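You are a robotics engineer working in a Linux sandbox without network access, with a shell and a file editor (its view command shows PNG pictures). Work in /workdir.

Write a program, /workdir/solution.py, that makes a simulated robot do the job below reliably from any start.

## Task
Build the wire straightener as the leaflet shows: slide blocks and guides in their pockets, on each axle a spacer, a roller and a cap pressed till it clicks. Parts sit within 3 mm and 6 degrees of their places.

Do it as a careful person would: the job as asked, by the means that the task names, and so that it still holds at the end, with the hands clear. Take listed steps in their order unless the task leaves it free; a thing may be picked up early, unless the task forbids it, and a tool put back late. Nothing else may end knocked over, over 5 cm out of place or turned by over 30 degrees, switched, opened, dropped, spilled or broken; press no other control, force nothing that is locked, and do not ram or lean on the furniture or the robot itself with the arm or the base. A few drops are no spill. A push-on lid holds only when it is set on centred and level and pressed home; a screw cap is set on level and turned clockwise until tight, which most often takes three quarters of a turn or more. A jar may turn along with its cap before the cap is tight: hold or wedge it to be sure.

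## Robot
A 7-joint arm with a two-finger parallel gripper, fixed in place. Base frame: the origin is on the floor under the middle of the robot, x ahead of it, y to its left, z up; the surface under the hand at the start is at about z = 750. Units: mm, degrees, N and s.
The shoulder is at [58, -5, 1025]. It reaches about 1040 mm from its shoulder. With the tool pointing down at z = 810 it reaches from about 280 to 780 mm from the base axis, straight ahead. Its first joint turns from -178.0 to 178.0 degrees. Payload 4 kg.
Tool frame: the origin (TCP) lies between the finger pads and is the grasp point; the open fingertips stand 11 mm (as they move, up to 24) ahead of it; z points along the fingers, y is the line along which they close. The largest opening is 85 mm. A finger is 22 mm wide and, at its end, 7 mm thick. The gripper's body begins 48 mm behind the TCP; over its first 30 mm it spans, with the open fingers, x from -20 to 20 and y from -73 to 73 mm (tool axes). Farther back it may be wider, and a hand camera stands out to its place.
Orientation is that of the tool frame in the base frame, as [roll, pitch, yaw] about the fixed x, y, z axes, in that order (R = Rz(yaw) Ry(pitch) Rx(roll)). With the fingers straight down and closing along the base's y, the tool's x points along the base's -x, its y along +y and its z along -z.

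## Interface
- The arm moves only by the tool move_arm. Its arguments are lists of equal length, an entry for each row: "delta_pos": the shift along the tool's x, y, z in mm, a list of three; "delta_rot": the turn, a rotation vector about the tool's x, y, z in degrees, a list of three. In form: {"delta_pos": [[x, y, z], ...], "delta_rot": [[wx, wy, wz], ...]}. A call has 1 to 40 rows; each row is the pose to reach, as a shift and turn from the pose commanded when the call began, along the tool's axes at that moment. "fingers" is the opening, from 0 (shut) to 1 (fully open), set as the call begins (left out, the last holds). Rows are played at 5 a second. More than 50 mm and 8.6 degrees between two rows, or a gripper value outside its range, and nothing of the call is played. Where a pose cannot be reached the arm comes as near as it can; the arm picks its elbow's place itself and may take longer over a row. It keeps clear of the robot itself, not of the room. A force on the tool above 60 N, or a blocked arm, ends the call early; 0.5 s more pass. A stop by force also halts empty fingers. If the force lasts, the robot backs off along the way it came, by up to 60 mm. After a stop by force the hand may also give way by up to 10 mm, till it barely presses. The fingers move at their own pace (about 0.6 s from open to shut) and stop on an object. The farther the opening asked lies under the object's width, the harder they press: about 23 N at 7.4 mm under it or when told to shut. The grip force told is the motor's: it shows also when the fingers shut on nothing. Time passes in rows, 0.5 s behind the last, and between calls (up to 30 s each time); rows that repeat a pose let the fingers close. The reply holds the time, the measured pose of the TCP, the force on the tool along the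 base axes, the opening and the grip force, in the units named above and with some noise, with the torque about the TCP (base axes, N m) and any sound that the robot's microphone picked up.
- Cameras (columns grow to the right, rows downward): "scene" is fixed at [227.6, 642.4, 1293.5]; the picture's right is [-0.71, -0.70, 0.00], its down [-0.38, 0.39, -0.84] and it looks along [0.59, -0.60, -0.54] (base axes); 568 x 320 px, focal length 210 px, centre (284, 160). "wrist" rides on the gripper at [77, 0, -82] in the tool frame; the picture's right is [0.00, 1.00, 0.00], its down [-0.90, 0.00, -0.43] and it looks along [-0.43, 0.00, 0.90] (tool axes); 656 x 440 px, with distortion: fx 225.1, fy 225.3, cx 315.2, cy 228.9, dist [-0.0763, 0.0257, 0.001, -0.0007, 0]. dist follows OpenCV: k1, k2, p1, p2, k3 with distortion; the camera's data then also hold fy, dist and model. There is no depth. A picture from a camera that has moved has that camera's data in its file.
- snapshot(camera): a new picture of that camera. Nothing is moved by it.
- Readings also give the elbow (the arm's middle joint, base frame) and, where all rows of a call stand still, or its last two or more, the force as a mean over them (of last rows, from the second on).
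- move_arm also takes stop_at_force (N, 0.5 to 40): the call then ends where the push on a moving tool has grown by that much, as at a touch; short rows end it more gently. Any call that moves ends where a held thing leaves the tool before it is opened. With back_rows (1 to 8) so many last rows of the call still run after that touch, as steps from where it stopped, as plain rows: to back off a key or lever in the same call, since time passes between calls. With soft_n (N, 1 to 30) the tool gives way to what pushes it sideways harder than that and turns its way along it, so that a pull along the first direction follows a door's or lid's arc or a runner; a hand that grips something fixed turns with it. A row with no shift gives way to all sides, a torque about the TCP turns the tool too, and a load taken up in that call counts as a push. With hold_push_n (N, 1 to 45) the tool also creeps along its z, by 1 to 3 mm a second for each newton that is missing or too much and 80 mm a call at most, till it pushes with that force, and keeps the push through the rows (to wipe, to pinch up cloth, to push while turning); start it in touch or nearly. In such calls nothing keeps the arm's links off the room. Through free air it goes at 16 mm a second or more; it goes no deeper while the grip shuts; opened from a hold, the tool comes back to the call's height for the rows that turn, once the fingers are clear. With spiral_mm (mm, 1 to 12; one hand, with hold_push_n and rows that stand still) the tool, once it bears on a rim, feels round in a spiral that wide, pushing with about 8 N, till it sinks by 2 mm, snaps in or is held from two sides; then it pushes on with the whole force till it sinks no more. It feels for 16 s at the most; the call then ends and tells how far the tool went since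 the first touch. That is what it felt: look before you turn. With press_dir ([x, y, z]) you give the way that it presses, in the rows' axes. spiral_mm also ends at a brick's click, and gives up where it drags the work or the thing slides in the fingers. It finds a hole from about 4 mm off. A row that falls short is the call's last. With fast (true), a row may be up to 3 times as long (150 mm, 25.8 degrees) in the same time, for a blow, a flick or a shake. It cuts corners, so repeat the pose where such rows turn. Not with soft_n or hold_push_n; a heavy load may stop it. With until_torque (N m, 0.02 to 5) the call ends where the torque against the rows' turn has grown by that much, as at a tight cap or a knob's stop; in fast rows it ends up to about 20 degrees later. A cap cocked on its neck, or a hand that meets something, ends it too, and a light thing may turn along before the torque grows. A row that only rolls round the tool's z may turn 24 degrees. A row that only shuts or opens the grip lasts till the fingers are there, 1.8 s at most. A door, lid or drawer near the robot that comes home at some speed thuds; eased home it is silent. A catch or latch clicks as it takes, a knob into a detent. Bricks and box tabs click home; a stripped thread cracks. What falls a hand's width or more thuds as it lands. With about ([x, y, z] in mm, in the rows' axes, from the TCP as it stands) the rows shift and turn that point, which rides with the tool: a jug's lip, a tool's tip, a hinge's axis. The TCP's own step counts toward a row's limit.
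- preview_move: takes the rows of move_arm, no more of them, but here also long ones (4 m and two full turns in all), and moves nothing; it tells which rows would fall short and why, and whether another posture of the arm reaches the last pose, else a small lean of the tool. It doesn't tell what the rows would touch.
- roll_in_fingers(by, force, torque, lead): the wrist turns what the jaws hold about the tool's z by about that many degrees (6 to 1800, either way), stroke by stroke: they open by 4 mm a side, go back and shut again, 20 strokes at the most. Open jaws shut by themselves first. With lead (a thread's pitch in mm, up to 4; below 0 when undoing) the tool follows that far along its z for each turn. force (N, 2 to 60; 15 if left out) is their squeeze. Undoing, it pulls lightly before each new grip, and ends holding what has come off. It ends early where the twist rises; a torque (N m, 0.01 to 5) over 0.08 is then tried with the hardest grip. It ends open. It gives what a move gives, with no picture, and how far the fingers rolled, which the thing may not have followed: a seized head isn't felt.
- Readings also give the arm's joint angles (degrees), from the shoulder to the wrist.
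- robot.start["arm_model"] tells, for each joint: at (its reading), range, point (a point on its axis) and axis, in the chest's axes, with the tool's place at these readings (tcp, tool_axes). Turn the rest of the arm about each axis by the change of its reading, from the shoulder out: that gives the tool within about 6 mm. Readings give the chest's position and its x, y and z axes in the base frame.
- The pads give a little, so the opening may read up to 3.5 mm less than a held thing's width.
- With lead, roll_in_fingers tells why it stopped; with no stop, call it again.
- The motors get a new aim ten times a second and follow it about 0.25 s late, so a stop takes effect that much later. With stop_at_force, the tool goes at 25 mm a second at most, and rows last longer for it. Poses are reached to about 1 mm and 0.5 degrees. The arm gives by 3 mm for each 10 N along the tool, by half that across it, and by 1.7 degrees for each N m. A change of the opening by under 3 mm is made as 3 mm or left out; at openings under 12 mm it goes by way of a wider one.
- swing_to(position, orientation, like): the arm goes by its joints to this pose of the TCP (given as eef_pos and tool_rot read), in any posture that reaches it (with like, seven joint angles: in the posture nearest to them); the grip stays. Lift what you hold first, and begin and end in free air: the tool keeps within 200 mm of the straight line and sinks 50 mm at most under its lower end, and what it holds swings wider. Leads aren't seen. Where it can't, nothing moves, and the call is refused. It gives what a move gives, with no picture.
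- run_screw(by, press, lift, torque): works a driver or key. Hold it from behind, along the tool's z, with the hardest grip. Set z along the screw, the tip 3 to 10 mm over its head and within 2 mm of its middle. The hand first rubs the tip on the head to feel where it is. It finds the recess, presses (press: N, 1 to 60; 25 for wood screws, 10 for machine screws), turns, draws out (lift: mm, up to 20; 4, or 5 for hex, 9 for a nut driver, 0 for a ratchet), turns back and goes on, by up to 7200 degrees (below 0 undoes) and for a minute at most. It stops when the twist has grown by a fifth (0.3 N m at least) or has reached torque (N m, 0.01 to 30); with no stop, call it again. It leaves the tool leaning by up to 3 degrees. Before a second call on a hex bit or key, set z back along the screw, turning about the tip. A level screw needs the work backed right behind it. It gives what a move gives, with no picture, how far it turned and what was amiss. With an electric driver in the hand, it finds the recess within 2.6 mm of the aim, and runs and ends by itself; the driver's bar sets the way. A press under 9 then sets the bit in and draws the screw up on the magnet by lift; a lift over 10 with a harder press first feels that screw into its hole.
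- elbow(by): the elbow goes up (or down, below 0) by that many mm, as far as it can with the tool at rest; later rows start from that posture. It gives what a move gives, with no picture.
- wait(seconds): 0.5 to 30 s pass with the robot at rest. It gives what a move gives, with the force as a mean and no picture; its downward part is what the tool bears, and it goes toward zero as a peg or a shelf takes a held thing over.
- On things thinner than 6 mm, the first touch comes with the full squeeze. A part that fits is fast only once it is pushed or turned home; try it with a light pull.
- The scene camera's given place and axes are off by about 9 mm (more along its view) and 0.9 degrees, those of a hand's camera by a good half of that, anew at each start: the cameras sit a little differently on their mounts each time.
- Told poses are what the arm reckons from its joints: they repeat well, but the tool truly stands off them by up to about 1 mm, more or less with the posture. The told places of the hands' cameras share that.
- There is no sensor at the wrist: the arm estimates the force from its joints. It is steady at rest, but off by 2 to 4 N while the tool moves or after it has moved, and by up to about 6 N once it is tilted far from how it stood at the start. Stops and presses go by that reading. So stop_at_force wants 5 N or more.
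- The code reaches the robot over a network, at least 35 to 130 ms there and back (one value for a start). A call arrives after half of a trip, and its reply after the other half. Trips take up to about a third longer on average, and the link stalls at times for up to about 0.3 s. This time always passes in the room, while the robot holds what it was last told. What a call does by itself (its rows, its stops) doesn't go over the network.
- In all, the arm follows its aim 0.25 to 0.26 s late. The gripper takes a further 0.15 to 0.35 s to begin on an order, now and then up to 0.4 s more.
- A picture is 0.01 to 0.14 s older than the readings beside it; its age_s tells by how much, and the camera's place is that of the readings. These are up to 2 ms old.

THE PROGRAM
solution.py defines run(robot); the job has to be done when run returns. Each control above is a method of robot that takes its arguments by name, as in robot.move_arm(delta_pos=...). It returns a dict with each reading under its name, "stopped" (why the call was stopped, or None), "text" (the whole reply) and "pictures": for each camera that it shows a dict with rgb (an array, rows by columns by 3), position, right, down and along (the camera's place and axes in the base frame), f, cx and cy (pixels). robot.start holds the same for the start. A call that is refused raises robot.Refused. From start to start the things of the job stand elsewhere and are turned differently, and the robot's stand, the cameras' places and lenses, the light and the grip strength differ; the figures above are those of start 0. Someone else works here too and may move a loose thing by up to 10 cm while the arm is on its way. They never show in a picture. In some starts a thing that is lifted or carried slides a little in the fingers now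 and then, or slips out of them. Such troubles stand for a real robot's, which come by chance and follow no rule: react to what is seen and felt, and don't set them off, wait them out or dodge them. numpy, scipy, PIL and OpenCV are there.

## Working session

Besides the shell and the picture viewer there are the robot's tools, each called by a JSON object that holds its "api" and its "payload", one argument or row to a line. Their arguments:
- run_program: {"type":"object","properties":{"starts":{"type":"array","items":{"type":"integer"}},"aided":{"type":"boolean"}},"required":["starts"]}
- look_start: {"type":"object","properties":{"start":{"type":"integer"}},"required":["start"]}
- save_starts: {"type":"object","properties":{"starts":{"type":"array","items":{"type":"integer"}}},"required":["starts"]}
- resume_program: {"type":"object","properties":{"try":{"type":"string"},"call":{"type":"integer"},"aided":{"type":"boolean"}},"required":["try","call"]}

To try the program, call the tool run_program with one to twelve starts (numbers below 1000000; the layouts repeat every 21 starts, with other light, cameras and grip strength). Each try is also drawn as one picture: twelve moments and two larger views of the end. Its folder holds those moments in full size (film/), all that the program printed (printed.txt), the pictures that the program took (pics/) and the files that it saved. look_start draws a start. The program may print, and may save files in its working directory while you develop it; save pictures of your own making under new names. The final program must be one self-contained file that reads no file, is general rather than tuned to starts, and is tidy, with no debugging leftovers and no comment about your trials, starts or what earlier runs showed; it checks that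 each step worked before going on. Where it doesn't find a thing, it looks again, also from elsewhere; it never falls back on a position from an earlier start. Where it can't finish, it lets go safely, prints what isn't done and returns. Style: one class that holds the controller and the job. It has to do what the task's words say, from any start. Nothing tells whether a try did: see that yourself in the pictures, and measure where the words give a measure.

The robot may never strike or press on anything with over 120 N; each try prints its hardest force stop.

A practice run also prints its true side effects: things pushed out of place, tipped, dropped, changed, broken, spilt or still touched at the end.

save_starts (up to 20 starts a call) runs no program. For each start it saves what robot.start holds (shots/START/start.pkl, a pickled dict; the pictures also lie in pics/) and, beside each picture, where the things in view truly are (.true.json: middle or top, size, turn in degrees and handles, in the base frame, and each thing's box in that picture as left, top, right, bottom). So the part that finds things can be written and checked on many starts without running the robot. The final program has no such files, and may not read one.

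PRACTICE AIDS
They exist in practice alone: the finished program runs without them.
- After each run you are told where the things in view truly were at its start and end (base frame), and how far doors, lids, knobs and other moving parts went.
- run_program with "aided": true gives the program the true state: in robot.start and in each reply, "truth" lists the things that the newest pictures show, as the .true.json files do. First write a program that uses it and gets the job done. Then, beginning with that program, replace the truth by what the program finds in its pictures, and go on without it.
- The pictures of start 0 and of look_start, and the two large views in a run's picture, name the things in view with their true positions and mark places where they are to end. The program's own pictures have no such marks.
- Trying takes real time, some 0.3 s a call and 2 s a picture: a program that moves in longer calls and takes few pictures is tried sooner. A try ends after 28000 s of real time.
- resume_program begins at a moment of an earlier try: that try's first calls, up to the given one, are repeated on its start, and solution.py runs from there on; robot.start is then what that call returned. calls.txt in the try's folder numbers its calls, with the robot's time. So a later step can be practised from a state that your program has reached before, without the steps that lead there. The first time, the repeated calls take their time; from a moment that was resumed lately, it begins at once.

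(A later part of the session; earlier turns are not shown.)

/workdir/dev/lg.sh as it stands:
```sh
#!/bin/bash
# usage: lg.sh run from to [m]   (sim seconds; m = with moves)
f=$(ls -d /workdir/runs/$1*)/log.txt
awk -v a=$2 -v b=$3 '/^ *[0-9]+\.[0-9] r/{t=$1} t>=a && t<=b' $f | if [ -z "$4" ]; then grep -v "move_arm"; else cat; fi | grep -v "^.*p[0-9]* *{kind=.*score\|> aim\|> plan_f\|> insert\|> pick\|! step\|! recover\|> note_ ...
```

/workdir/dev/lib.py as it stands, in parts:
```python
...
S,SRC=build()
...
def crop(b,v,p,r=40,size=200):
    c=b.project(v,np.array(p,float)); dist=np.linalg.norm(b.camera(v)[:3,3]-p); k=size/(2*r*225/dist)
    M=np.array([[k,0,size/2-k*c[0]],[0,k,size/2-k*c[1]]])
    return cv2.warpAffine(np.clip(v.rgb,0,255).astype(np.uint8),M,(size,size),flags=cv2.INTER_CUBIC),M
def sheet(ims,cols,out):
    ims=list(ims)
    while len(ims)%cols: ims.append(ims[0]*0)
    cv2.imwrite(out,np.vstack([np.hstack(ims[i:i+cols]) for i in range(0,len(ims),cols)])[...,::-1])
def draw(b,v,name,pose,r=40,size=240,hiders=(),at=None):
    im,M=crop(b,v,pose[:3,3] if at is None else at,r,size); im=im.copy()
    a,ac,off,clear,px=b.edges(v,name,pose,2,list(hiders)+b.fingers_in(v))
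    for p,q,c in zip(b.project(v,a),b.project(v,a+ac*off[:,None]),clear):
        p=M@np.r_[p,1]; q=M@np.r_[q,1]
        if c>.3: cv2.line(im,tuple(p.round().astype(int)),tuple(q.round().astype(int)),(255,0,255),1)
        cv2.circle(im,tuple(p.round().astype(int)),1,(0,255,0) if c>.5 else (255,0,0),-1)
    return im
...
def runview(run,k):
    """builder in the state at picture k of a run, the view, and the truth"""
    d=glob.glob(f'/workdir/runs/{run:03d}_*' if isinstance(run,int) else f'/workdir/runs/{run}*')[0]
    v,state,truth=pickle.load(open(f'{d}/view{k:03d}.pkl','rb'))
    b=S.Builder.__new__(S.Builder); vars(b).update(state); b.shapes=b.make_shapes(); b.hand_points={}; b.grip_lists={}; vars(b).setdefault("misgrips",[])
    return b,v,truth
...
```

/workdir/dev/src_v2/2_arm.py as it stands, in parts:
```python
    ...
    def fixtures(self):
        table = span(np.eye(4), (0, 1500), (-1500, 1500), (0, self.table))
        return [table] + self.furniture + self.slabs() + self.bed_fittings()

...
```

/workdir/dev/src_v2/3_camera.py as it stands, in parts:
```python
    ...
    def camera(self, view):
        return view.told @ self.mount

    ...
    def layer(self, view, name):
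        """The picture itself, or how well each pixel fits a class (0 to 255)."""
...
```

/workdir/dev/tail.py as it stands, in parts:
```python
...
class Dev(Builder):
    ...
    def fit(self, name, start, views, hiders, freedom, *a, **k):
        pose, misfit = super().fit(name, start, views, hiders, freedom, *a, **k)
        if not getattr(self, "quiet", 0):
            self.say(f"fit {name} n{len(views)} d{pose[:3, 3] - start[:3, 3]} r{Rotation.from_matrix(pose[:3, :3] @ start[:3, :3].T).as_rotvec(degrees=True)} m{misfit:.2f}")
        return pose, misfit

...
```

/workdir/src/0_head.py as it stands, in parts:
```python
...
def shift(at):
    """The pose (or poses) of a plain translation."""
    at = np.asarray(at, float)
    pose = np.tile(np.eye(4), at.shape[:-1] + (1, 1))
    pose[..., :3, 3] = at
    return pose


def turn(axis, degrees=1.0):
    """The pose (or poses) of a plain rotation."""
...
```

{"api": "run_program", "payload": {
  "starts": [134,131,117],
  "aided": true
}}

```text
start 134: the program ran to its end; ended at 787 s after 456 calls; force stops 0; side effects: none; picture: runs/016_start134/film.png
truly, at the start (base frame, mm): blue slide block middle [677.0, 298.0, 786.0], turned 141.0 degrees; blue slide block middle [522.0, 223.0, 786.0], turned 66.0 degrees; yellow wire guide middle [461.0, -64.0, 784.0], turned 5.0 degrees; yellow wire guide middle [735.0, -208.0, 784.0], turned 169.0 degrees; brass spacer middle [534.0, -136.0, 767.0], turned -24.0 degrees; grooved steel roller middle [791.0, 455.0, 756.0], turned 166.0 degrees; brass spacer middle [533.0, -227.0, 767.0], turned -132.0 degrees; grooved steel roller middle [522.0, 171.0, 768.0], turned -63.0 degrees; brass spacer middle [467.0, 84.0, 767.0], turned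 -161.0 degrees; grooved steel roller middle [627.0, 431.0, 756.0], turned 21.0 degrees; brass spacer middle [539.0, -58.0, 767.0], turned -143.0 degrees; grooved steel roller middle [553.0, 418.0, 764.0], turned 103.0 degrees; brass spacer middle [743.0, -118.0, 767.0], turned 90.0 degrees; grooved steel roller middle [488.0, 370.0, 768.0], turned 93.0 degrees; red axle cap middle [534.0, 75.0, 768.0], turned -119.0 degrees; red axle cap middle [532.0, -14.0, 768.0], turned -15.0 degrees
truly, at the end (base frame, mm): blue slide block middle [721.0, 47.0, 800.0], turned 90.0 degrees; blue slide block middle [721.0, 113.0, 800.0], turned 90.0 degrees; yellow wire guide middle [735.0, 192.0, 798.0], turned 90.0 degrees; yellow wire guide middle [735.0, -32.0, 798.0], turned -90.0 degrees; grooved steel roller middle [721.0, 113.0, 810.0], turned -165.0 degrees; grooved steel roller middle [749.0, 146.0, 810.0], turned -38.0 degrees; grooved steel roller middle [749.0, 80.0, 810.0], turned -52.0 degrees; grooved steel roller middle [720.0, 46.0, 810.0], turned -114.0 degrees; grooved steel roller middle [749.0, 14.0, 810.0], turned 63.0 degrees; red axle cap middle [750.0, 80.0, 823.0], turned -91.0 degrees; red axle cap middle [750.0, 146.0, 823.0], turned -30.0 degrees; red axle cap middle [721.0, 113.0, 823.0], turned 130.0 degrees; red axle cap middle [721.0, 47.0, 823.0], turned 157.0 degrees; red axle cap middle [750.0, 14.0, 823.0], turned 174.0 degrees; straightener bed middle [735.0, 80.0, 793.0], turned -90.0 degrees; straightener kit board middle [635.0, 80.0, 759.0], turned -90.0 degrees
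camera calibrated on 1820 matches, to 0.28 mm
the straightener is built
sim 786s calls 456 pics 97 real 720s

start 131: the program ran to its end; ended at 843 s after 479 calls; force stops 0; side effects: none; picture: runs/016_start131/film.png
truly, at the start (base frame, mm): blue slide block middle [775.0, 448.0, 763.0], turned -97.0 degrees; blue slide block middle [702.0, 396.0, 786.0], turned -76.0 degrees; yellow wire guide middle [602.0, 140.0, 784.0], turned 127.0 degrees; yellow wire guide middle [529.0, -212.0, 784.0], turned 140.0 degrees; brass spacer middle [589.0, 13.0, 767.0], turned 65.0 degrees; grooved steel roller middle [477.0, 270.0, 768.0], turned -170.0 degrees; brass spacer middle [515.0, -49.0, 767.0], turned 163.0 degrees; grooved steel roller middle [790.0, 319.0, 768.0], turned -90.0 degrees; brass spacer middle [612.0, -73.0, 767.0], turned 17.0 degrees; grooved steel roller middle [549.0, 229.0, 768.0], turned 8.0 degrees; brass spacer middle [470.0, -92.0, 767.0], turned -105.0 degrees; grooved steel roller middle [605.0, 210.0, 768.0], turned -65.0 degrees; brass spacer middle [733.0, -87.0, 767.0], turned 78.0 degrees; grooved steel roller middle [464.0, 217.0, 768.0], turned 125.0 degrees; red axle cap middle [571.0, -81.0, 768.0], turned 9.0 degrees; red axle cap middle [515.0, 55.0, 768.0], turned 121.0 degrees
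truly, at the end (base frame, mm): blue slide block middle [721.0, 47.0, 800.0], turned 90.0 degrees; blue slide block middle [721.0, 113.0, 800.0], turned -90.0 degrees; yellow wire guide middle [736.0, 192.0, 798.0], turned 90.0 degrees; yellow wire guide middle [736.0, -32.0, 798.0], turned 90.0 degrees; grooved steel roller middle [750.0, 80.0, 810.0], turned -161.0 degrees; grooved steel roller middle [722.0, 47.0, 810.0], turned -30.0 degrees; grooved steel roller middle [750.0, 14.0, 810.0], turned -32.0 degrees; grooved steel roller middle [721.0, 113.0, 810.0], turned -5.0 degrees; grooved steel roller middle [750.0, 146.0, 810.0], turned 74.0 degrees; red axle cap middle [721.0, 47.0, 823.0], turned -3.0 degrees; red axle cap middle [750.0, 146.0, 823.0], turned 165.0 degrees; red axle cap middle [750.0, 80.0, 823.0], turned 128.0 degrees; red axle cap middle [750.0, 14.0, 823.0], turned -7.0 degrees; red axle cap middle [721.0, 113.0, 823.0], turned 145.0 degrees; straightener bed middle [736.0, 80.0, 793.0], turned -90.0 degrees; straightener kit board middle [635.0, 80.0, 759.0], turned -90.0 degrees
camera calibrated on 1734 matches, to 0.21 mm
setback: the block isn't where it was
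the straightener is built
sim 843s calls 479 pics 104 real 777s

start 117: the program ran to its end; ended at 939 s after 540 calls; force stops 0; side effects: none; picture: runs/016_start117/film.png
truly, at the start (base frame, mm): blue slide block middle [722.0, 478.0, 780.0], turned -129.0 degrees; blue slide block middle [503.0, 419.0, 786.0], turned -3.0 degrees; yellow wire guide middle [776.0, -161.0, 784.0], turned 140.0 degrees; yellow wire guide middle [728.0, -191.0, 784.0], turned -40.0 degrees; brass spacer middle [638.0, -161.0, 767.0], turned -18.0 degrees; grooved steel roller middle [645.0, 301.0, 768.0], turned 40.0 degrees; grooved steel roller middle [635.0, 424.0, 768.0], turned 38.0 degrees; brass spacer middle [581.0, -24.0, 767.0], turned 17.0 degrees; grooved steel roller middle [517.0, 470.0, 763.0], turned -171.0 degrees; grooved steel roller middle [549.0, 216.0, 768.0], turned 176.0 degrees; brass spacer middle [627.0, -79.0, 767.0], turned 40.0 degrees; grooved steel roller middle [461.0, 315.0, 768.0], turned -129.0 degrees; red axle cap middle [752.0, -278.0, 756.0], turned 5.0 degrees; red axle cap middle [644.0, -239.0, 756.0], turned -80.0 degrees; red axle cap middle [438.0, -102.0, 756.0], turned -157.0 degrees; red axle cap middle [464.0, 84.0, 768.0], turned 104.0 degrees
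truly, at the end (base frame, mm): blue slide block middle [721.0, 97.0, 800.0], turned -90.0 degrees; blue slide block middle [721.0, 163.0, 800.0], turned -90.0 degrees; yellow wire guide middle [736.0, 18.0, 798.0], turned 90.0 degrees; yellow wire guide middle [736.0, 242.0, 798.0], turned -90.0 degrees; grooved steel roller middle [750.0, 64.0, 810.0], turned 7.0 degrees; grooved steel roller middle [721.0, 164.0, 810.0], turned 87.0 degrees; grooved steel roller middle [721.0, 97.0, 810.0], turned 86.0 degrees; grooved steel roller middle [750.0, 197.0, 810.0], turned 142.0 degrees; grooved steel roller middle [750.0, 130.0, 810.0], turned -126.0 degrees; red axle cap middle [721.0, 163.0, 823.0], turned 60.0 degrees; red axle cap middle [721.0, 97.0, 823.0], turned -29.0 degrees; red axle cap middle [750.0, 64.0, 823.0], turned 64.0 degrees; red axle cap middle [750.0, 196.0, 823.0], turned 180.0 degrees; red axle cap middle [750.0, 130.0, 823.0], turned 60.0 degrees; straightener bed middle [735.0, 130.0, 793.0], turned -90.0 degrees; straightener kit board middle [635.0, 130.0, 759.0], turned -90.0 degrees
camera calibrated on 1884 matches, to 0.19 mm
setback: the block slipped in the fingers, or out of them
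setback: a swing was cut short: the held thing left the tool; the commanded pose is now the measured one
setback: the roller slipped in the fingers, or out of them
the straightener is built
sim 939s calls 540 pics 116 real 869s
```

View /workdir/runs/016_start117/film.png

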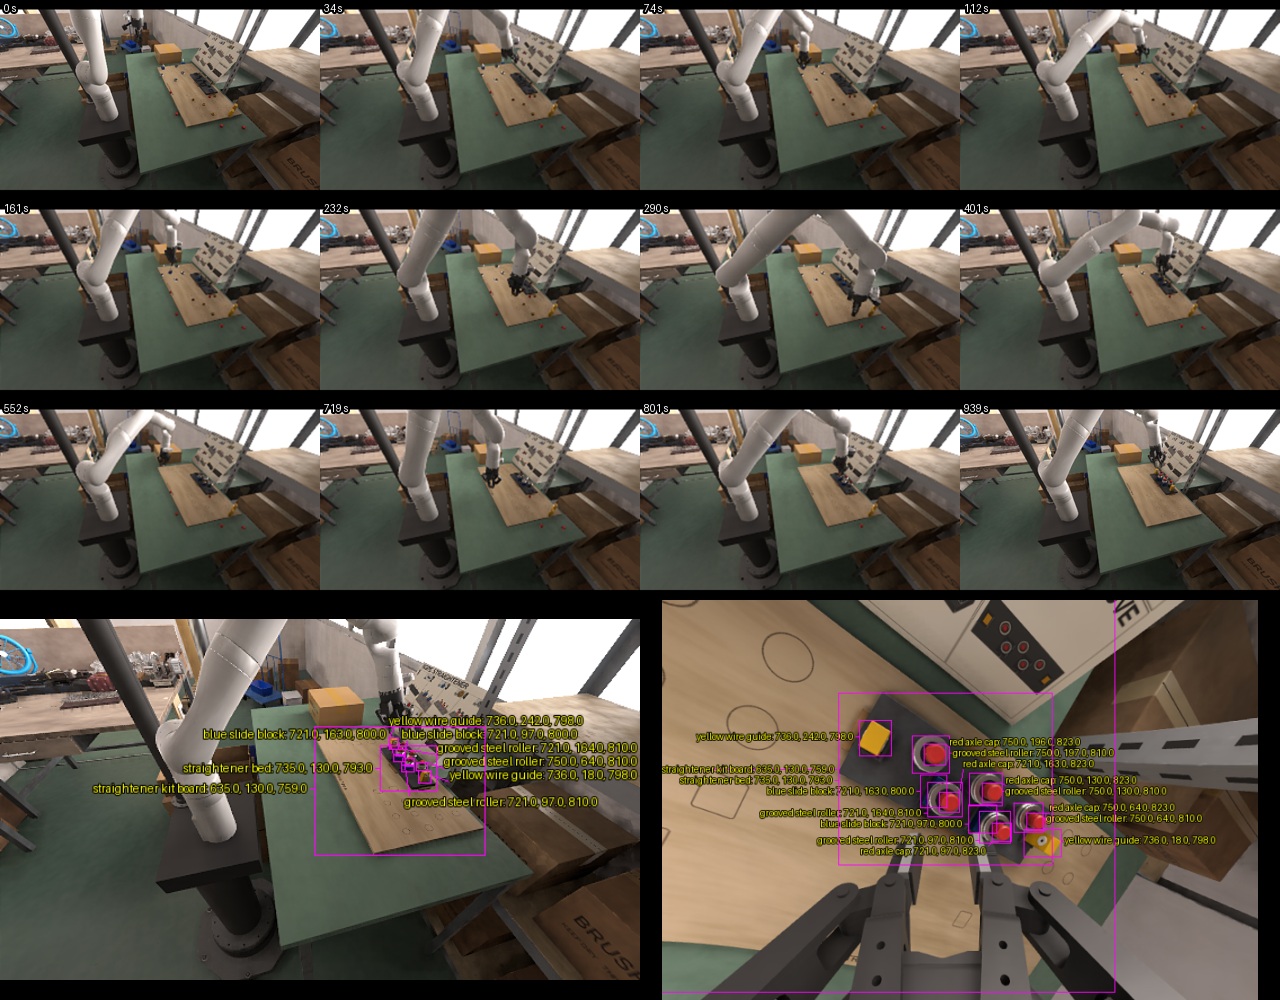

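```bash
cd /workdir; ls runs/016_start117 runs/016_start117/film | grep -v view | head -40; grep -n "^ *[0-9.]* r.*!" runs/016_start117/log.txt | cut -c1-160; for r in runs/016*; do echo $r; grep -c "feel_home False" $r/log.txt; grep -c "> press" $r/log.txt; grep -c snap $r/log.txt;  done
```

```text
runs/016_start117:
calls.txt
film
film.png
log.txt
pics
printed.txt
solution.py

runs/016_start117/film:
00_0s.png
01_34s.png
02_74s.png
03_112s.png
04_161s.png
05_232s.png
06_290s.png
07_401s.png
08_552s.png
09_719s.png
10_801s.png
11_939s.png
88: 160.0 r146 #95 p28   ! pick: the block slipped in the fingers, or out of them
89: 160.0 r146 #95 p28  ! step: the block slipped in the fingers, or out of them
343: 446.4 r420 #272 p62   ! insert: a swing was cut short: the held thing left the tool; the commanded pose is now the measured one
344: 446.4 r420 #272 p62  ! step: a swing was cut short: the held thing left the tool; the commanded pose is now the measured one
439: 597.6 r532 #350 p78   ! pick: the roller slipped in the fingers, or out of them
440: 597.6 r532 #350 p78  ! step: the roller slipped in the fingers, or out of them
runs/016_start117
1
0
5
runs/016_start131
0
0
5
runs/016_start134
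2
0
5
```

{"api": "run_program", "payload": {
  "starts": [115,116,139,111,1,3],
  "aided": true
}}

```text
start 115: the program ran to its end; ended at 994 s after 536 calls; force stops 0; side effects: none; picture: runs/017_start115/film.png
truly, at the start (base frame, mm): blue slide block middle [481.0, 173.0, 786.0], turned -81.0 degrees; blue slide block middle [516.0, 541.0, 763.0], turned -97.0 degrees; yellow wire guide middle [515.0, 13.0, 784.0], turned 151.0 degrees; yellow wire guide middle [798.0, -131.0, 784.0], turned -114.0 degrees; brass spacer middle [542.0, 162.0, 767.0], turned -137.0 degrees; grooved steel roller middle [658.0, 296.0, 768.0], turned 83.0 degrees; brass spacer middle [727.0, -174.0, 755.0], turned -85.0 degrees; grooved steel roller middle [487.0, 414.0, 768.0], turned 9.0 degrees; brass spacer middle [554.0, -189.0, 755.0], turned 116.0 degrees; grooved steel roller middle [664.0, 520.0, 763.0], turned 63.0 degrees; brass spacer middle [638.0, -147.0, 767.0], turned -125.0 degrees; grooved steel roller middle [534.0, 327.0, 768.0], turned -20.0 degrees; brass spacer middle [692.0, -113.0, 767.0], turned -93.0 degrees; grooved steel roller middle [469.0, 311.0, 768.0], turned -31.0 degrees; red axle cap middle [545.0, -70.0, 768.0], turned 116.0 degrees; red axle cap middle [775.0, -76.0, 768.0], turned -22.0 degrees
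truly, at the end (base frame, mm): blue slide block middle [721.0, 213.0, 800.0], turned -90.0 degrees; blue slide block middle [531.0, 240.0, 786.0], turned -50.0 degrees; yellow wire guide middle [515.0, 13.0, 784.0], turned 151.0 degrees; yellow wire guide middle [798.0, -131.0, 784.0], turned -114.0 degrees; grooved steel roller middle [630.0, 383.0, 768.0], turned 95.0 degrees; brass spacer middle [750.0, 114.0, 799.0], turned -11.0 degrees; grooved steel roller middle [750.0, 114.0, 810.0], turned -36.0 degrees; grooved steel roller middle [664.0, 520.0, 763.0], turned 63.0 degrees; brass spacer middle [721.0, 213.0, 799.0], turned -91.0 degrees; grooved steel roller middle [749.0, 180.0, 810.0], turned -16.0 degrees; brass spacer middle [692.0, -113.0, 767.0], turned -93.0 degrees; grooved steel roller middle [749.0, 246.0, 810.0], turned -77.0 degrees; red axle cap middle [775.0, -76.0, 768.0], turned -22.0 degrees; red axle cap middle [644.0, -51.0, 768.0], turned 161.0 degrees; red axle cap middle [624.0, 251.0, 768.0], turned 90.0 degrees; straightener kit board middle [635.0, 180.0, 759.0], turned -90.0 degrees
camera calibrated on 1898 matches, to 0.31 mm
setback: the block isn't where it was
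setback: the block isn't where it was
setback: the block isn't where it was
setback: the block isn't where it was
setback: the block isn't where it was
setback: no block can be found
setback: the block isn't where it was
setback: the block isn't where it was
setback: the block isn't where it was
setback: the block isn't where it was
setback: the block isn't where it was
setback: the grip on the roller is wrong
not done: the block at [-14.0, -33.0], the spacer at [-14.0, -33.0], the roller at [-14.0, 33.0], the roller at [-14.0, -33.0], the cap at [14.0, 66.0], the cap at [14.0, 0.0], the cap at [14.0, -66.0], the cap at [-14.0, 33.0], the cap at [-14.0, -33.0], the guide at [0.0, 112.0], the guide at [0.0, -112.0]
sim 994s calls 536 pics 192 real 1073s

start 116: the program ran to its end; ended at 959 s after 521 calls; force stops 0; side effects: none; picture: runs/017_start116/film.png
truly, at the start (base frame, mm): blue slide block middle [554.0, 170.0, 786.0], turned 111.0 degrees; blue slide block middle [590.0, 419.0, 786.0], turned 77.0 degrees; yellow wire guide middle [579.0, 248.0, 784.0], turned -4.0 degrees; yellow wire guide middle [640.0, -184.0, 758.0], turned 16.0 degrees; brass spacer middle [617.0, -259.0, 755.0], turned 154.0 degrees; grooved steel roller middle [611.0, 469.0, 768.0], turned -73.0 degrees; brass spacer middle [520.0, -135.0, 767.0], turned 130.0 degrees; grooved steel roller middle [571.0, 310.0, 768.0], turned -92.0 degrees; brass spacer middle [793.0, 25.0, 767.0], turned -72.0 degrees; grooved steel roller middle [501.0, 427.0, 768.0], turned -65.0 degrees; brass spacer middle [753.0, -204.0, 755.0], turned -5.0 degrees; grooved steel roller middle [668.0, 362.0, 768.0], turned 104.0 degrees; brass spacer middle [739.0,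 -136.0, 767.0], turned -143.0 degrees; grooved steel roller middle [532.0, 509.0, 768.0], turned 23.0 degrees; red axle cap middle [658.0, -214.0, 756.0], turned 125.0 degrees; red axle cap middle [623.0, -4.0, 768.0], turned 96.0 degrees
truly, at the end (base frame, mm): blue slide block middle [721.0, 213.0, 800.0], turned 90.0 degrees; blue slide block middle [721.0, 147.0, 800.0], turned 90.0 degrees; yellow wire guide middle [735.0, 292.0, 798.0], turned -90.0 degrees; yellow wire guide middle [736.0, 68.0, 798.0], turned -90.0 degrees; grooved steel roller middle [721.0, 148.0, 810.0], turned -37.0 degrees; grooved steel roller middle [750.0, 114.0, 810.0], turned -135.0 degrees; grooved steel roller middle [750.0, 246.0, 810.0], turned -98.0 degrees; grooved steel roller middle [721.0, 214.0, 810.0], turned 158.0 degrees; grooved steel roller middle [750.0, 180.0, 810.0], turned -36.0 degrees; red axle cap middle [721.0, 213.0, 823.0], turned -164.0 degrees; red axle cap middle [750.0, 180.0, 823.0], turned 129.0 degrees; red axle cap middle [721.0, 147.0, 823.0], turned 166.0 degrees; red axle cap middle [750.0, 246.0, 823.0], turned -56.0 degrees; red axle cap middle [750.0, 114.0, 823.0], turned -134.0 degrees; straightener bed middle [735.0, 180.0, 793.0], turned -90.0 degrees; straightener kit board middle [635.0, 180.0, 759.0], turned -90.0 degrees
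camera calibrated on 1773 matches, to 0.16 mm
the straightener is built
sim 959s calls 521 pics 107 real 1089s

start 139: the program ran to its end; ended at 649 s after 397 calls; force stops 0; side effects: none; picture: runs/017_start139/film.png
truly, at the start (base frame, mm): blue slide block middle [619.0, 344.0, 786.0], turned -93.0 degrees; blue slide block middle [465.0, 305.0, 786.0], turned 93.0 degrees; yellow wire guide middle [631.0, 54.0, 784.0], turned -91.0 degrees; yellow wire guide middle [702.0, -22.0, 784.0], turned 23.0 degrees; brass spacer middle [608.0, 136.0, 767.0], turned -103.0 degrees; grooved steel roller middle [485.0, 429.0, 768.0], turned 68.0 degrees; brass spacer middle [719.0, 120.0, 767.0], turned -116.0 degrees; grooved steel roller middle [605.0, 406.0, 768.0], turned -102.0 degrees; grooved steel roller middle [664.0, 619.0, 763.0], turned -37.0 degrees; grooved steel roller middle [487.0, 541.0, 768.0], turned -123.0 degrees; brass spacer middle [515.0, 175.0, 767.0], turned 22.0 degrees; grooved steel roller middle [712.0, 476.0, 768.0], turned 17.0 degrees; red axle cap middle [498.0, 69.0, 768.0], turned -61.0 degrees; red axle cap middle [552.0, 179.0, 768.0], turned -132.0 degrees; red axle cap middle [570.0, 114.0, 768.0], turned 26.0 degrees; red axle cap middle [546.0, 42.0, 768.0], turned 109.0 degrees
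truly, at the end (base frame, mm): blue slide block middle [721.0, 247.0, 800.0], turned -90.0 degrees; blue slide block middle [721.0, 313.0, 800.0], turned 90.0 degrees; yellow wire guide middle [631.0, 54.0, 784.0], turned -91.0 degrees; yellow wire guide middle [702.0, -22.0, 784.0], turned 23.0 degrees; grooved steel roller middle [750.0, 346.0, 810.0], turned 38.0 degrees; grooved steel roller middle [750.0, 280.0, 810.0], turned -140.0 degrees; grooved steel roller middle [721.0, 247.0, 810.0], turned 70.0 degrees; grooved steel roller middle [750.0, 214.0, 810.0], turned 176.0 degrees; grooved steel roller middle [721.0, 314.0, 810.0], turned 65.0 degrees; red axle cap middle [750.0, 346.0, 823.0], turned -94.0 degrees; red axle cap middle [750.0, 280.0, 823.0], turned -111.0 degrees; red axle cap middle [750.0, 214.0, 823.0], turned 9.0 degrees; red axle cap middle [657.0, 99.0, 768.0], turned 74.0 degrees; red axle cap middle [731.0, -135.0, 756.0], turned -20.0 degrees; straightener bed middle [735.0, 280.0, 793.0], turned -90.0 degrees; straightener kit board middle [635.0, 280.0, 759.0], turned -90.0 degrees
camera calibrated on 1756 matches, to 0.23 mm
setback: a swing was cut short: the held thing left the tool; the commanded pose is now the measured one
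setback: there is no way there
setback: there is no way there
setback: there is no place to look from
setback: there is no place to look from
setback: there is no place to look from
setback: there is no place to look from
setback: there is no place to look from
setback: there is no place to look from
setback: there is no place to look from
setback: there is no place to look from
setback: there is no place to look from
not done: the cap at [-14.0, 33.0], the cap at [-14.0, -33.0], the guide at [0.0, 112.0], the guide at [0.0, -112.0]
sim 649s calls 397 pics 84 real 791s

start 111: the program ran to its end; ended at 1026 s after 555 calls; force stops 0; side effects: none; picture: runs/017_start111/film.png
truly, at the start (base frame, mm): blue slide block middle [618.0, 232.0, 786.0], turned 59.0 degrees; blue slide block middle [549.0, 363.0, 786.0], turned -170.0 degrees; yellow wire guide middle [771.0, -23.0, 784.0], turned -62.0 degrees; yellow wire guide middle [611.0, 277.0, 784.0], turned 144.0 degrees; brass spacer middle [580.0, 170.0, 767.0], turned 124.0 degrees; grooved steel roller middle [665.0, 374.0, 768.0], turned -12.0 degrees; brass spacer middle [748.0, 32.0, 767.0], turned 134.0 degrees; grooved steel roller middle [711.0, 576.0, 762.0], turned -144.0 degrees; brass spacer middle [576.0, -13.0, 767.0], turned 62.0 degrees; grooved steel roller middle [537.0, 436.0, 768.0], turned -40.0 degrees; brass spacer middle [737.0, -154.0, 755.0], turned 59.0 degrees; grooved steel roller middle [569.0, 532.0, 768.0], turned 1.0 degrees; brass spacer middle [544.0, 110.0, 767.0], turned 178.0 degrees; grooved steel roller middle [723.0, 419.0, 768.0], turned -147.0 degrees; red axle cap middle [501.0, 273.0, 758.0], turned 93.0 degrees; red axle cap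 middle [610.0, 61.0, 768.0], turned 24.0 degrees
truly, at the end (base frame, mm): blue slide block middle [772.0, 197.0, 800.0], turned 90.0 degrees; blue slide block middle [772.0, 264.0, 800.0], turned 90.0 degrees; yellow wire guide middle [785.0, 118.0, 798.0], turned -90.0 degrees; yellow wire guide middle [786.0, 342.0, 798.0], turned 90.0 degrees; grooved steel roller middle [800.0, 230.0, 810.0], turned -39.0 degrees; grooved steel roller middle [771.0, 197.0, 810.0], turned -55.0 degrees; grooved steel roller middle [800.0, 296.0, 810.0], turned -67.0 degrees; grooved steel roller middle [772.0, 263.0, 810.0], turned 23.0 degrees; grooved steel roller middle [800.0, 165.0, 810.0], turned -164.0 degrees; red axle cap middle [772.0, 197.0, 823.0], turned 87.0 degrees; red axle cap middle [800.0, 230.0, 823.0], turned 68.0 degrees; red axle cap middle [800.0, 296.0, 823.0], turned -24.0 degrees; red axle cap middle [772.0, 264.0, 823.0], turned 10.0 degrees; red axle cap middle [800.0, 164.0, 823.0], turned -41.0 degrees; straightener bed middle [786.0, 230.0, 793.0], turned -90.0 degrees; straightener kit board middle [685.0, 230.0, 759.0], turned -90.0 degrees
camera calibrated on 1766 matches, to 0.21 mm
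setback: the block isn't where it was
setback: the block isn't where it was
setback: the roller slipped in the fingers, or out of them
setback: a swing was cut short: the held thing left the tool; the commanded pose is now the measured one
the straightener is built
sim 1026s calls 554 pics 126 real 1237s

start 1: the program ran to its end; ended at 887 s after 515 calls; force stops 0; side effects: none; picture: runs/017_start1/film.png
truly, at the start (base frame, mm): blue slide block middle [518.0, 168.0, 786.0], turned 146.0 degrees; blue slide block middle [581.0, 574.0, 774.0], turned -91.0 degrees; yellow wire guide middle [522.0, 246.0, 784.0], turned 82.0 degrees; yellow wire guide middle [581.0, 418.0, 784.0], turned -42.0 degrees; brass spacer middle [700.0, -77.0, 767.0], turned -175.0 degrees; grooved steel roller middle [819.0, 597.0, 756.0], turned 180.0 degrees; brass spacer middle [646.0, -141.0, 755.0], turned 91.0 degrees; grooved steel roller middle [628.0, 335.0, 768.0], turned -112.0 degrees; brass spacer middle [529.0, -10.0, 767.0], turned -61.0 degrees; grooved steel roller middle [481.0, 455.0, 768.0], turned 148.0 degrees; brass spacer middle [626.0, -110.0, 759.0], turned 180.0 degrees; grooved steel roller middle [703.0, 494.0, 768.0], turned 58.0 degrees; brass spacer middle [488.0, -4.0, 767.0], turned 175.0 degrees; grooved steel roller middle [772.0, 408.0, 768.0], turned 153.0 degrees; red axle cap middle [710.0, -168.0, 756.0], turned 109.0 degrees; red axle cap middle [563.0, 25.0, 768.0], turned 72.0 degrees
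truly, at the end (base frame, mm): blue slide block middle [722.0, 264.0, 800.0], turned 90.0 degrees; blue slide block middle [722.0, 197.0, 800.0], turned -90.0 degrees; yellow wire guide middle [736.0, 118.0, 798.0], turned 90.0 degrees; yellow wire guide middle [736.0, 342.0, 798.0], turned -90.0 degrees; grooved steel roller middle [722.0, 198.0, 810.0], turned -42.0 degrees; grooved steel roller middle [750.0, 296.0, 810.0], turned -133.0 degrees; grooved steel roller middle [751.0, 231.0, 810.0], turned 91.0 degrees; grooved steel roller middle [750.0, 164.0, 810.0], turned 30.0 degrees; grooved steel roller middle [722.0, 264.0, 810.0], turned -156.0 degrees; red axle cap middle [722.0, 264.0, 823.0], turned 154.0 degrees; red axle cap middle [750.0, 296.0, 823.0], turned 63.0 degrees; red axle cap middle [750.0, 230.0, 823.0], turned 127.0 degrees; red axle cap middle [722.0, 197.0, 823.0], turned 85.0 degrees; red axle cap middle [750.0, 164.0, 823.0], turned -101.0 degrees; straightener bed middle [736.0, 230.0, 793.0], turned -90.0 degrees; straightener kit board middle [635.0, 230.0, 759.0], turned -90.0 degrees
camera calibrated on 1864 matches, to 0.17 mm
setback: the roller slipped in the fingers, or out of them
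the straightener is built
sim 887s calls 515 pics 106 real 1091s

start 3: the program ran to its end; ended at 786 s after 472 calls; force stops 0; side effects: none; picture: runs/017_start3/film.png
truly, at the start (base frame, mm): blue slide block middle [788.0, 430.0, 774.0], turned -97.0 degrees; blue slide block middle [470.0, 301.0, 786.0], turned -28.0 degrees; yellow wire guide middle [666.0, 240.0, 784.0], turned 77.0 degrees; yellow wire guide middle [628.0, -197.0, 784.0], turned -154.0 degrees; grooved steel roller middle [570.0, 219.0, 768.0], turned -89.0 degrees; brass spacer middle [580.0, -125.0, 767.0], turned -69.0 degrees; grooved steel roller middle [517.0, 222.0, 768.0], turned 41.0 degrees; brass spacer middle [476.0, -2.0, 767.0], turned 170.0 degrees; grooved steel roller middle [708.0, 334.0, 768.0], turned -52.0 degrees; brass spacer middle [606.0, -306.0, 755.0], turned -5.0 degrees; grooved steel roller middle [608.0, 152.0, 768.0], turned -165.0 degrees; red axle cap middle [493.0, -194.0, 768.0], turned -23.0 degrees; red axle cap middle [550.0, -249.0, 768.0], turned -59.0 degrees; red axle cap middle [544.0, 121.0, 768.0], turned -172.0 degrees; red axle cap middle [564.0, -33.0, 768.0], turned 141.0 degrees; straightener kit board middle [635.0, 80.0, 759.0], turned -90.0 degrees
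truly, at the end (base frame, mm): blue slide block middle [721.0, 47.0, 800.0], turned -90.0 degrees; blue slide block middle [721.0, 113.0, 800.0], turned -90.0 degrees; yellow wire guide middle [736.0, -32.0, 798.0], turned 90.0 degrees; yellow wire guide middle [735.0, 192.0, 798.0], turned -90.0 degrees; grooved steel roller middle [750.0, 14.0, 810.0], turned -175.0 degrees; grooved steel roller middle [750.0, 146.0, 810.0], turned 34.0 degrees; grooved steel roller middle [721.0, 48.0, 810.0], turned 10.0 degrees; grooved steel roller middle [750.0, 80.0, 810.0], turned 63.0 degrees; grooved steel roller middle [721.0, 114.0, 810.0], turned -110.0 degrees; red axle cap middle [750.0, 146.0, 823.0], turned 43.0 degrees; red axle cap middle [721.0, 47.0, 823.0], turned 19.0 degrees; red axle cap middle [721.0, 113.0, 823.0], turned 9.0 degrees; red axle cap middle [750.0, 14.0, 823.0], turned -142.0 degrees; red axle cap middle [750.0, 80.0, 823.0], turned 169.0 degrees; straightener bed middle [735.0, 80.0, 793.0], turned -90.0 degrees; straightener kit board middle [635.0, 80.0, 759.0], turned -90.0 degrees
camera calibrated on 1826 matches, to 0.18 mm
the straightener is built
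sim 786s calls 472 pics 95 real 924s
```

```bash
cd /workdir; W=230 dev/lg.sh 017_start115 40 330 | grep -v "{kind=\(cap\|spacer\|guide\|roller\)" | head -90
```

```text
42.4 #34 p17 fit board n15 d[ 9.4 4.9 -0.5] r[-0.1 0. 0. ] m0.12
42.4 #34 p17 fit carton n15 d[-6.9 -5.5 -0. ] r[-0. 0. -0.1] m0.09
42.4 #34 p17 fit bed n15 d[ 6.8 -0.2 -0.6] r[ 0. -0. 0.] m0.07
42.4 #34 p17 > step [{kind=block at=[-14. 33.] tries=0 misses=0}]
42.4 #34 p17 < plan_fitting {start=<[481.3 173.5 771.6] z[ 0 0 100] yaw-82> goal=<[721.1 213.8 785.2] z[ 0 0 100] yaw-90> tool=<[ 2.2 0. 25.5] z[ -9 0 -100] yaw90> width=26.00 extras=[14, 14]}
59.1 #38 p18 fit block n1 d[-0.1 0. -0.2] r[-0. 0. 0.3] m0.18
72.4 #46 p19 see_held True d[ 0.9 -0.3 -0. ]
72.4 #46 p19 fit bed n1 d[ 0.7 -0.3 0. ] r[ 0. -0. 0.1] m0.06
73.5 #47 p19 > feel_home 
77.4 #49 p19 < feel_home True
80.8 #52 p20 fit bed n1 d[ 0.7 -0.1 0.1] r[-0. -0. 0.] m0.10
80.8 #52 p20 fit block n1 d[-0.8 -0.2 0.1] r[ 0. -0. 0.5] m0.23
80.8 #52 p20 > step [{kind=block at=[-14. -33.] tries=0 misses=0}]
80.8 #52 p20 > examine [{kind=block pose=<[514.3 526.3 764.3] z[15 99 0] yaw-122> score=0.06 tilt=90 misfit=0.18 sure=True}]
99.0 #63 p25 < examine {kind=block pose=<[514.5 526.2 763.8] z[-13 -99 0] yaw66> score=0.07 tilt=90 misfit=0.14 sure=False}
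99.0 #63 p25 > plan_staging [{kind=block pose=<[514.5 526.2 763.8] z[-13 -99 0] yaw66> score=0.07 tilt=90 misfit=0.14 sure=False}]
99.0 #63 p25 < plan_staging {start=<[514.5 526.2 763.8] z[-13 -99 0] yaw-114> goal=<[530.4 240.8 771.7] z[ 0 0 100] yaw-50> tool=<[ -0. -21.8 17.5] z[ 0 71 -71] yaw180> width=32.00 extras=[14, 14]}
107.8 #66 p26 fit block n1 d[ 0.6 -0.5 0. ] r[ 0. -0. -0.4] m0.23
115.7 #71 p26 > set_down 
131.1 #78 p26 > step [{kind=block at=[-14. -33.] tries=1 misses=0}]
131.1 #78 p26 > examine [{kind=block pose=<[530.4 240.8 771.7] z[ 0 0 100] yaw-50> misfit=0.00 sure=False}]
146.7 #85 p29 > recover 
149.0 #86 p29 > search [[530.4 240.8 771.7]]
161.2 #92 p32 > step [{kind=block at=[-14. -33.] tries=2 misses=0}]
161.2 #92 p32 > examine [{kind=block pose=<[531.5 239.8 793.9] z[ 0 -1 100] yaw-50> score=-0.14 tilt=28 misfit=0.31 sure=True}]
182.5 #99 p35 > recover 
184.0 #100 p35 > search [[531.5 239.8 793.9]]
196.3 #106 p38 > step [{kind=block at=[-14. -33.] tries=3 misses=0}]
196.3 #106 p38 > examine [{kind=block pose=<[531.4 240. 794.1] z[ -1 0 100] yaw-50> score=-0.15 tilt=28 misfit=0.33 sure=True}]
212.4 #113 p41 > recover 
214.1 #114 p41 > search [[531.4 240. 794.1]]
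227.7 #121 p44 > step [{kind=block at=[-14. -33.] tries=4 misses=0}]
227.7 #121 p44 > survey 
278.2 #151 p59 > examine [{kind=block pose=<[539.2 239.7 786.7] z[33 41 85] yaw128> score=-0.44 tilt=70 misfit=0.59 sure=False}]
325.1 #167 p64 > recover 
326.9 #168 p64 > search [[539.2 239.7 786.7]]
```

```bash
cd /workdir; W=230 dev/lg.sh 017_start139 570 660 m | head -80
```

```text
572.9 #358 p78 fit bed n1 d[0.8 0.5 0.3] r[-0. -0. -0.1] m0.07
572.9 #358 p78 fit cap n1 d[0.1 0.4 0. ] r[ 0. -0. -0.] m0.43
572.9 #358 p78 > step [{kind=cap at=[ 14. -66.] tries=0 misses=0}]
572.9 #358 p78 < plan_fitting {start=<[568.8 114.8 768.5] z[ 0 0 100] yaw-104> goal=<[747.2 213.9 821.5] z[ 0 0 100] yaw-70> tool=<[ 1.8 0. 21. ] z[ -9 0 -100] yaw90> width=16.00 extras=[14, 14]}
#359 [0. 0. 0.] {'fingers': 0.35294117647058826} -> [745.5 277.6 888.7] F[ 0.3 -3.5 -0.7] w30.0 
577.5 #361 p79 fit cap n1 d[ 0.2 0.5 -0. ] r[-0. 0. 0.] m0.03
#362 [-2.2 0.7 25.9] {'sf': 10} -> [567.3 114.8 808.6] F[-0.8 -2.3 0.3] w30.0 
#363 [-1.9 0.5 19.1] {'sf': 8} -> [566.7 113.4 789.9] F[-1.1 -3.1 -0.4] w30.0 
#364 [-0.1 -1.1 0.5] {'sf': 8} -> [567.1 114.9 788.7] F[-1.1 -2.2 -1.5] w30.0 
#365 [0. 0. 0.] {'fingers': 0.0} -> [567.1 114.9 788.7] F[-2. -1.9 -0.9] w15.5 
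#366 [ 3.7 -0.1 -43.7] {} -> [567.4 115.3 833.3] F[ 0.1 -1.4 1.4] w15.5 
585.4 #366 p79 ! insert: there is no way there
585.4 #366 p79 > recover 
#367 [0. 0. 0.] {'fingers': 0.0} -> [567.3 115.4 833. ] F[ 0.1 -1.5 1.5] w15.5 
#368 [ 5.7 -0.1 -67. ] {} -> [566.7 115.6 900.8] F[ 0.8 -0.8 0. ] w15.5 
588.8 #368 p79 > put_aside 
588.8 #368 p79 > set_down 
#370 [-3.3 -0.2 32.9] {'sf': 10} -> [541. 189.7 800.5] F[-1.3 -2. 0.9] w15.5 
#371 [-0.6 0.4 14.7] {'sf': 6} -> [541.8 190.2 788.4] F[-1.5 -3. 4.4] w15.5 
#372 [0. 0. 0.] {'fingers': 0.3} -> [541.6 190. 788.4] F[-0.9 -2.9 0.2] w25.9 
#373 [ 4. 0.1 -47.2] {} -> [541.1 189.3 833. ] F[-1. -3.2 0.4] w25.9 
598.7 #373 p79 > step [{kind=cap at=[ 14. -66.] tries=1 misses=0}]
598.7 #373 p79 > examine [{kind=cap pose=<[543.4 190.7 768.5] z[ 0 0 100] yaw-90> misfit=0.00 sure=False}]
612.3 #377 p81 < examine {kind=cap pose=<[543. 190.6 768.4] z[ 0 0 100] yaw80> score=0.26 tilt=0 misfit=0.07 sure=True}
612.3 #377 p81 < plan_fitting {start=<[543. 190.6 768.4] z[ 0 0 100] yaw-40> goal=<[747.2 213.9 821.5] z[ 0 0 100] yaw-70> tool=<[ 1.8 0. 21. ] z[ -9 0 -100] yaw90> width=16.00 extras=[14, 14]}
#378 [0. 0. 0.] {'fingers': 0.35294117647058826} -> [480.2 234.4 813.1] F[-3. -3.3 -1. ] w30.0 
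622.6 #381 p82 fit cap n1 d[ 0.1 -0.1 -0.1] r[-0. 0. -0.] m0.04
#382 [-1.9 1. 24.8] {'sf': 10} -> [543.1 189.2 809.7] F[-0.4 -1.7 -0.3] w30.0 
#383 [-2.6 0.6 20.2] {'sf': 8} -> [542.9 187.8 789.2] F[ 0.4 -4.2 1.4] w30.0 
#384 [0. 0. 0.] {'fingers': 0.0} -> [542.9 187.8 789.1] F[ 0.3 -4. 0.8] w15.5 
#385 [ 4.1 -0.1 -45. ] {} -> [542.9 187.8 834.7] F[-1.6 -3. 0.3] w15.5 
#387 [-2.9 -0.3 29.2] {'sf': 10} -> [745.1 212. 858.4] F[ 0.2 -1.9 1. ] w15.5 
635.4 #388 p83 see_held True d[-0.9 -0.2 0. ]
635.4 #388 p83 fit bed n1 d[1.1 0.6 0.3] r[ 0.1 -0. -0.1] m0.14
#389 [2. 0.3 3.1] {'sf': 8} -> [747.1 212.7 855.2] F[-0.8 -1. 1.9] w15.5 
636.4 #389 p83 > feel_home 
#390 [-0.8 0.1 9.6] {'sf': 8} -> [747.4 212.8 845.2] F[-1.7 -2. -0.1] w15.5 
#391 [-0.9 0.1 10.6] {'sf': 8} -> [747.8 213.2 844.4] F[-0.7 -1.9 1.8] w15.5 STOP
#392 [-0.8 0.1 8.8] {'sf': 14} -> [747.2 213.1 843.3] F[-0.3 -1.5 1.4] w15.5 STOP
643.1 #392 p83 < feel_home True
#393 [0. 0. 0.] {'fingers': 0.34705882352941175} -> [747.2 213.1 843.4] F[-0.2 -1.6 1. ] w29.6 
#394 [ 4.2 -0.3 -44.8] {} -> [747.8 212.8 888.1] F[-0.2 -2.7 0.1] w29.6 
646.4 #395 p84 fit bed n1 d[0.9 0.5 0.2] r[ 0.1 -0. -0.1] m0.08
646.4 #395 p84 fit cap n1 d[ 2.2 1.5 -0. ] r[-0. -0. -0.] m0.58
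646.4 #395 p84 > step [{kind=cap at=[-14. 33.] tries=0 misses=0}]
646.4 #395 p84 < plan_fitting {start=<[655.7 99.6 768.4] z[ 0 0 100] yaw-64> goal=<[719. 312.9 821.9] z[ 0 0 100] yaw-60> tool=<[ 2.8 0. 22.2] z[-26 0 -97] yaw90> width=16.00 extras=[14, 14]}
#396 [0. 0. 0.] {'fingers': 0.35294117647058826} -> [747.7 212.8 887.9] F[-0.1 -2.5 0. ] w29.6 
648.1 #396 p84 ! pick: there is no way there
648.1 #396 p84 > recover 
#397 [ 1.1 -0.1 -12.4] {} -> [747.7 212.4 900.9] F[-0.1 -2.1 -1. ] w29.6 
649.3 #397 p84 > search [[655.7 99.6 768.4]]
649.3 #397 p84 ! search: there is no place to look from
649.3 #397 p84 > recover 
649.3 #397 p84 > search [[655.7 99.6 768.4]]
649.3 #397 p84 ! search: there is no place to look from
649.3 #397 p84 > recover 
649.3 #397 p84 > search [[655.7 99.6 768.4]]
649.3 #397 p84 ! search: there is no place to look from
649.3 #397 p84 > recover 
649.3 #397 p84 > search [[655.7 99.6 768.4]]
649.3 #397 p84 ! search: there is no place to look from
649.3 #397 p84 > recover 
649.3 #397 p84 > search [[655.7 99.6 768.4]]
649.3 #397 p84 ! search: there is no place to look from
649.3 #397 p84 > recover 
649.3 #397 p84 > search [[655.7 99.6 768.4]]
649.3 #397 p84 ! search: there is no place to look from
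649.3 #397 p84 > recover 
649.3 #397 p84 > search [[655.7 99.6 768.4]]
649.3 #397 p84 ! search: there is no place to look from
649.3 #397 p84 > recover 
649.3 #397 p84 > search [[655.7 99.6 768.4]]
649.3 #397 p84 ! search: there is no place to look from
649.3 #397 p84 > recover 
649.3 #397 p84 > search [[655.7 99.6 768.4]]
649.3 #397 p84 ! search: there is no place to look from
```

```bash
cd /workdir; export OMP_NUM_THREADS=1 OPENBLAS_NUM_THREADS=1; tail -5 runs/017_start139/calls.txt | cut -c1-300; grep -c . runs/017_start139/calls.txt; grep -n -i "refus" runs/017_start139/calls.txt | head; cat > dev/t_tmp.py <<'E'
from lib import *
ims=[]
for k in (27,28,29,30,31,32):
    b,v,truth=runview('017_start115',k); v.maps={}
    pose=S.shift([530.4,240.8,771.7])@S.turn(S.Z,-50)
    p,m=b.fit('block',pose,[v],b.fixtures(),S.RESTING); print(k,p[:3,3],m,b.camera(v)[:3,3])
    ims.append(draw(b,v,'block',pose,r=45,size=300,hiders=b.fixtures()))
    w=SimpleNamespace(**vars(v)); w.rgb=np.dstack([b.layer(v,'blue')]*3)
    ims.append(crop(b,w,pose[:3,3],45,300)[0])
print([(t['name'],t['centre'],t['tilt']) for t in truth])
sheet(ims,4,'/tmp/a.png')
E
cd dev; python t_tmp.py
```

```text
393 644.9 s move_arm
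394 646.4 s move_arm
395 646.5 s snapshot
396 648.1 s move_arm
397 649.3 s move_arm
397
27 [527.13 236.04 771.59] 0.31248626126560697 [529.79 237.54 947.3 ]
28 [530.4 240.8 771.7] 1.0 [435.44 247.34 918.11]
29 [530.4 240.8 771.7] 1.0 [638.88 236.44 909.93]
30 [528.01 237.48 771.69] 0.5161683271830566 [ 525.04  238.25 1023.3 ]
31 [527.61 256.08 771.66] 0.41628066714091694 [537.51 118.86 992.12]
32 [531.73 224.88 771.7 ] 0.508387325846718 [552.56 362.55 992.64]
[('blue slide block', [721.0, 213.0, 800.0], 0), ('blue slide block', [531.0, 240.0, 786.0], 180), ('yellow wire guide', [515.0, 13.0, 784.0], 0), ('yellow wire guide', [798.0, -131.0, 784.0], 0), ('brass spacer', [542.0, 162.0, 767.0], 0), ('grooved steel roller', [658.0, 296.0, 768.0], 0), ('grooved steel roller', [487.0, 414.0, 768.0], 0), ('brass spacer', [554.0, -189.0, 755.0], 0), ('grooved steel roller', [534.0, 327.0, 768.0], 0), ('grooved steel roller', [469.0, 311.0, 768.0], 0), ('red axle cap', [545.0, -70.0, 768.0], 0), ('red axle cap', [553.0, 117.0, 768.0], 0), ('red axle cap', [624.0, 251.0, 768.0], 0), ('straightener kit board', [635.0, 180.0, 759.0], 0), ('straightener bed', [735.0, 180.0, 793.0], 0), ('carton of handles', [610.0, 690.0, 805.0], 0)]
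```

View /tmp/a.png

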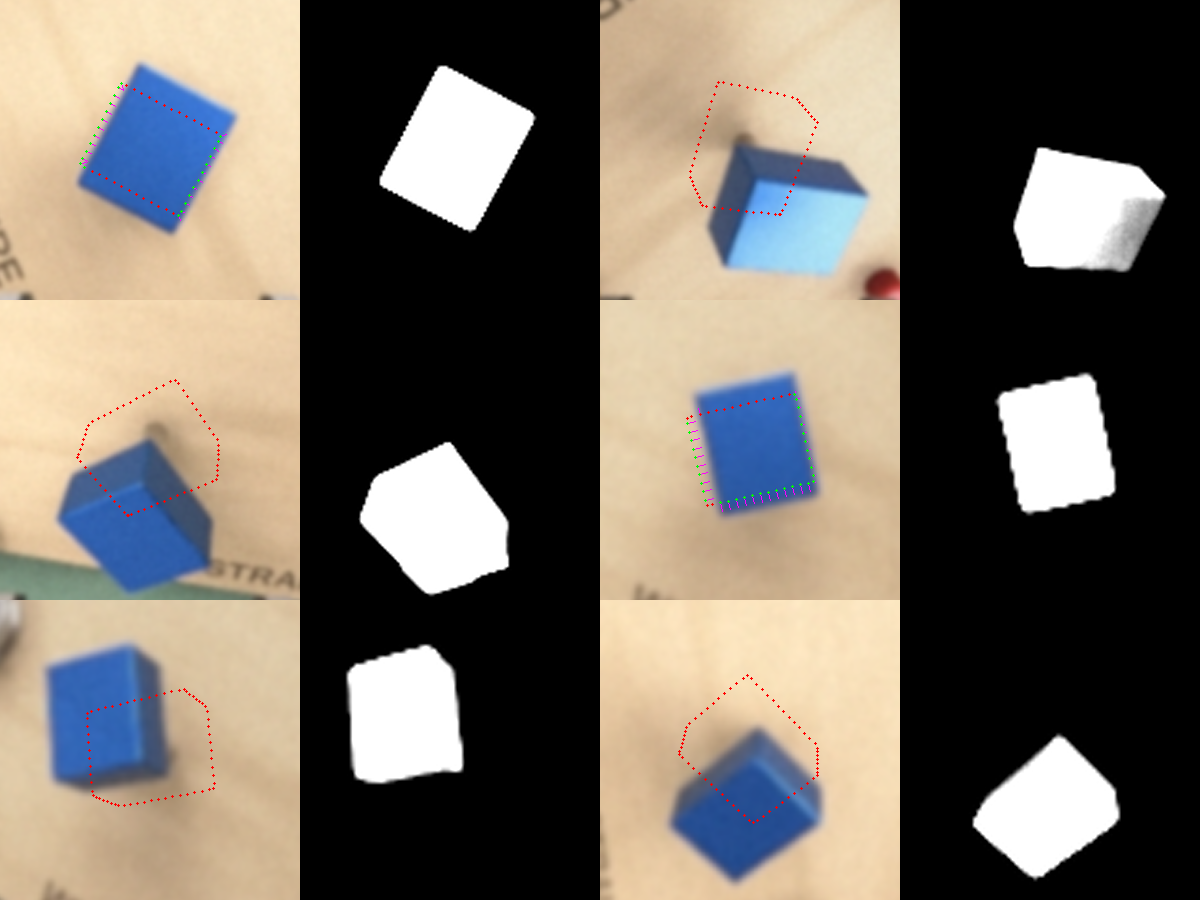

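```bash
cd /workdir; export OMP_NUM_THREADS=1 OPENBLAS_NUM_THREADS=1; cat > dev/t_tmp.py <<'E'
from lib import *
ims=[]
for k in (21,22,23,24,25,26):
    b,v,truth=runview('017_start115',k); v.maps={}
    p=[p for p in b.loose if p.kind=='block'][0]
    print(k,p.pose[:3,3],p.pose[:3,2],p.sure,b.camera(v)[:3,3],[(t['centre'],t['tilt'],t['yaw']) for t in truth if 'block' in t['name']])
    ims.append(draw(b,v,'block',p.pose,r=55,size=300,hiders=b.fixtures()))
    w=SimpleNamespace(**vars(v)); w.rgb=np.dstack([b.layer(v,'steel'),b.layer(v,'mirror')[...,1],b.layer(v,'blue')])
    ims.append(crop(b,w,p.pose[:3,3],55,300)[0])
sheet(ims,4,'/tmp/a.png')
E
cd dev; python t_tmp.py
```

```text
21 [514.32 526.3  764.25] [0.15 0.99 0.  ] True [512.76 523.42 939.3 ] [([721.0, 213.0, 800.0], 0, -89.0), ([516.0, 541.0, 763.0], 90, -97.0)]
22 [514.32 526.3  764.25] [0.15 0.99 0.  ] True [441.79 570.37 916.47] [([721.0, 213.0, 800.0], 0, -89.0), ([516.0, 541.0, 763.0], 90, -97.0)]
23 [514.34 526.11 764.18] [-0.13 -0.99  0.  ] False [535.61 579.36 929.83] [([721.0, 213.0, 800.0], 0, -89.0), ([516.0, 541.0, 763.0], 90, -97.0)]
24 [514.56 526.18 764.1 ] [-0.13 -0.99  0.  ] False [569.02 452.03 912.87] [([721.0, 213.0, 800.0], 0, -89.0), ([516.0, 541.0, 763.0], 90, -97.0)]
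25 [514.67 526.18 763.95] [-0.13 -0.99  0.  ] False [414.41 493.34 903.63] [([721.0, 213.0, 800.0], 0, -89.0), ([516.0, 541.0, 763.0], 90, -97.0)]
26 [514.54 526.17 763.84] [-0.13 -0.99  0.  ] False [513.9  505.47 938.52] [([721.0, 213.0, 800.0], 0, -89.0), ([516.0, 541.0, 763.0], 90, -97.0)]
```

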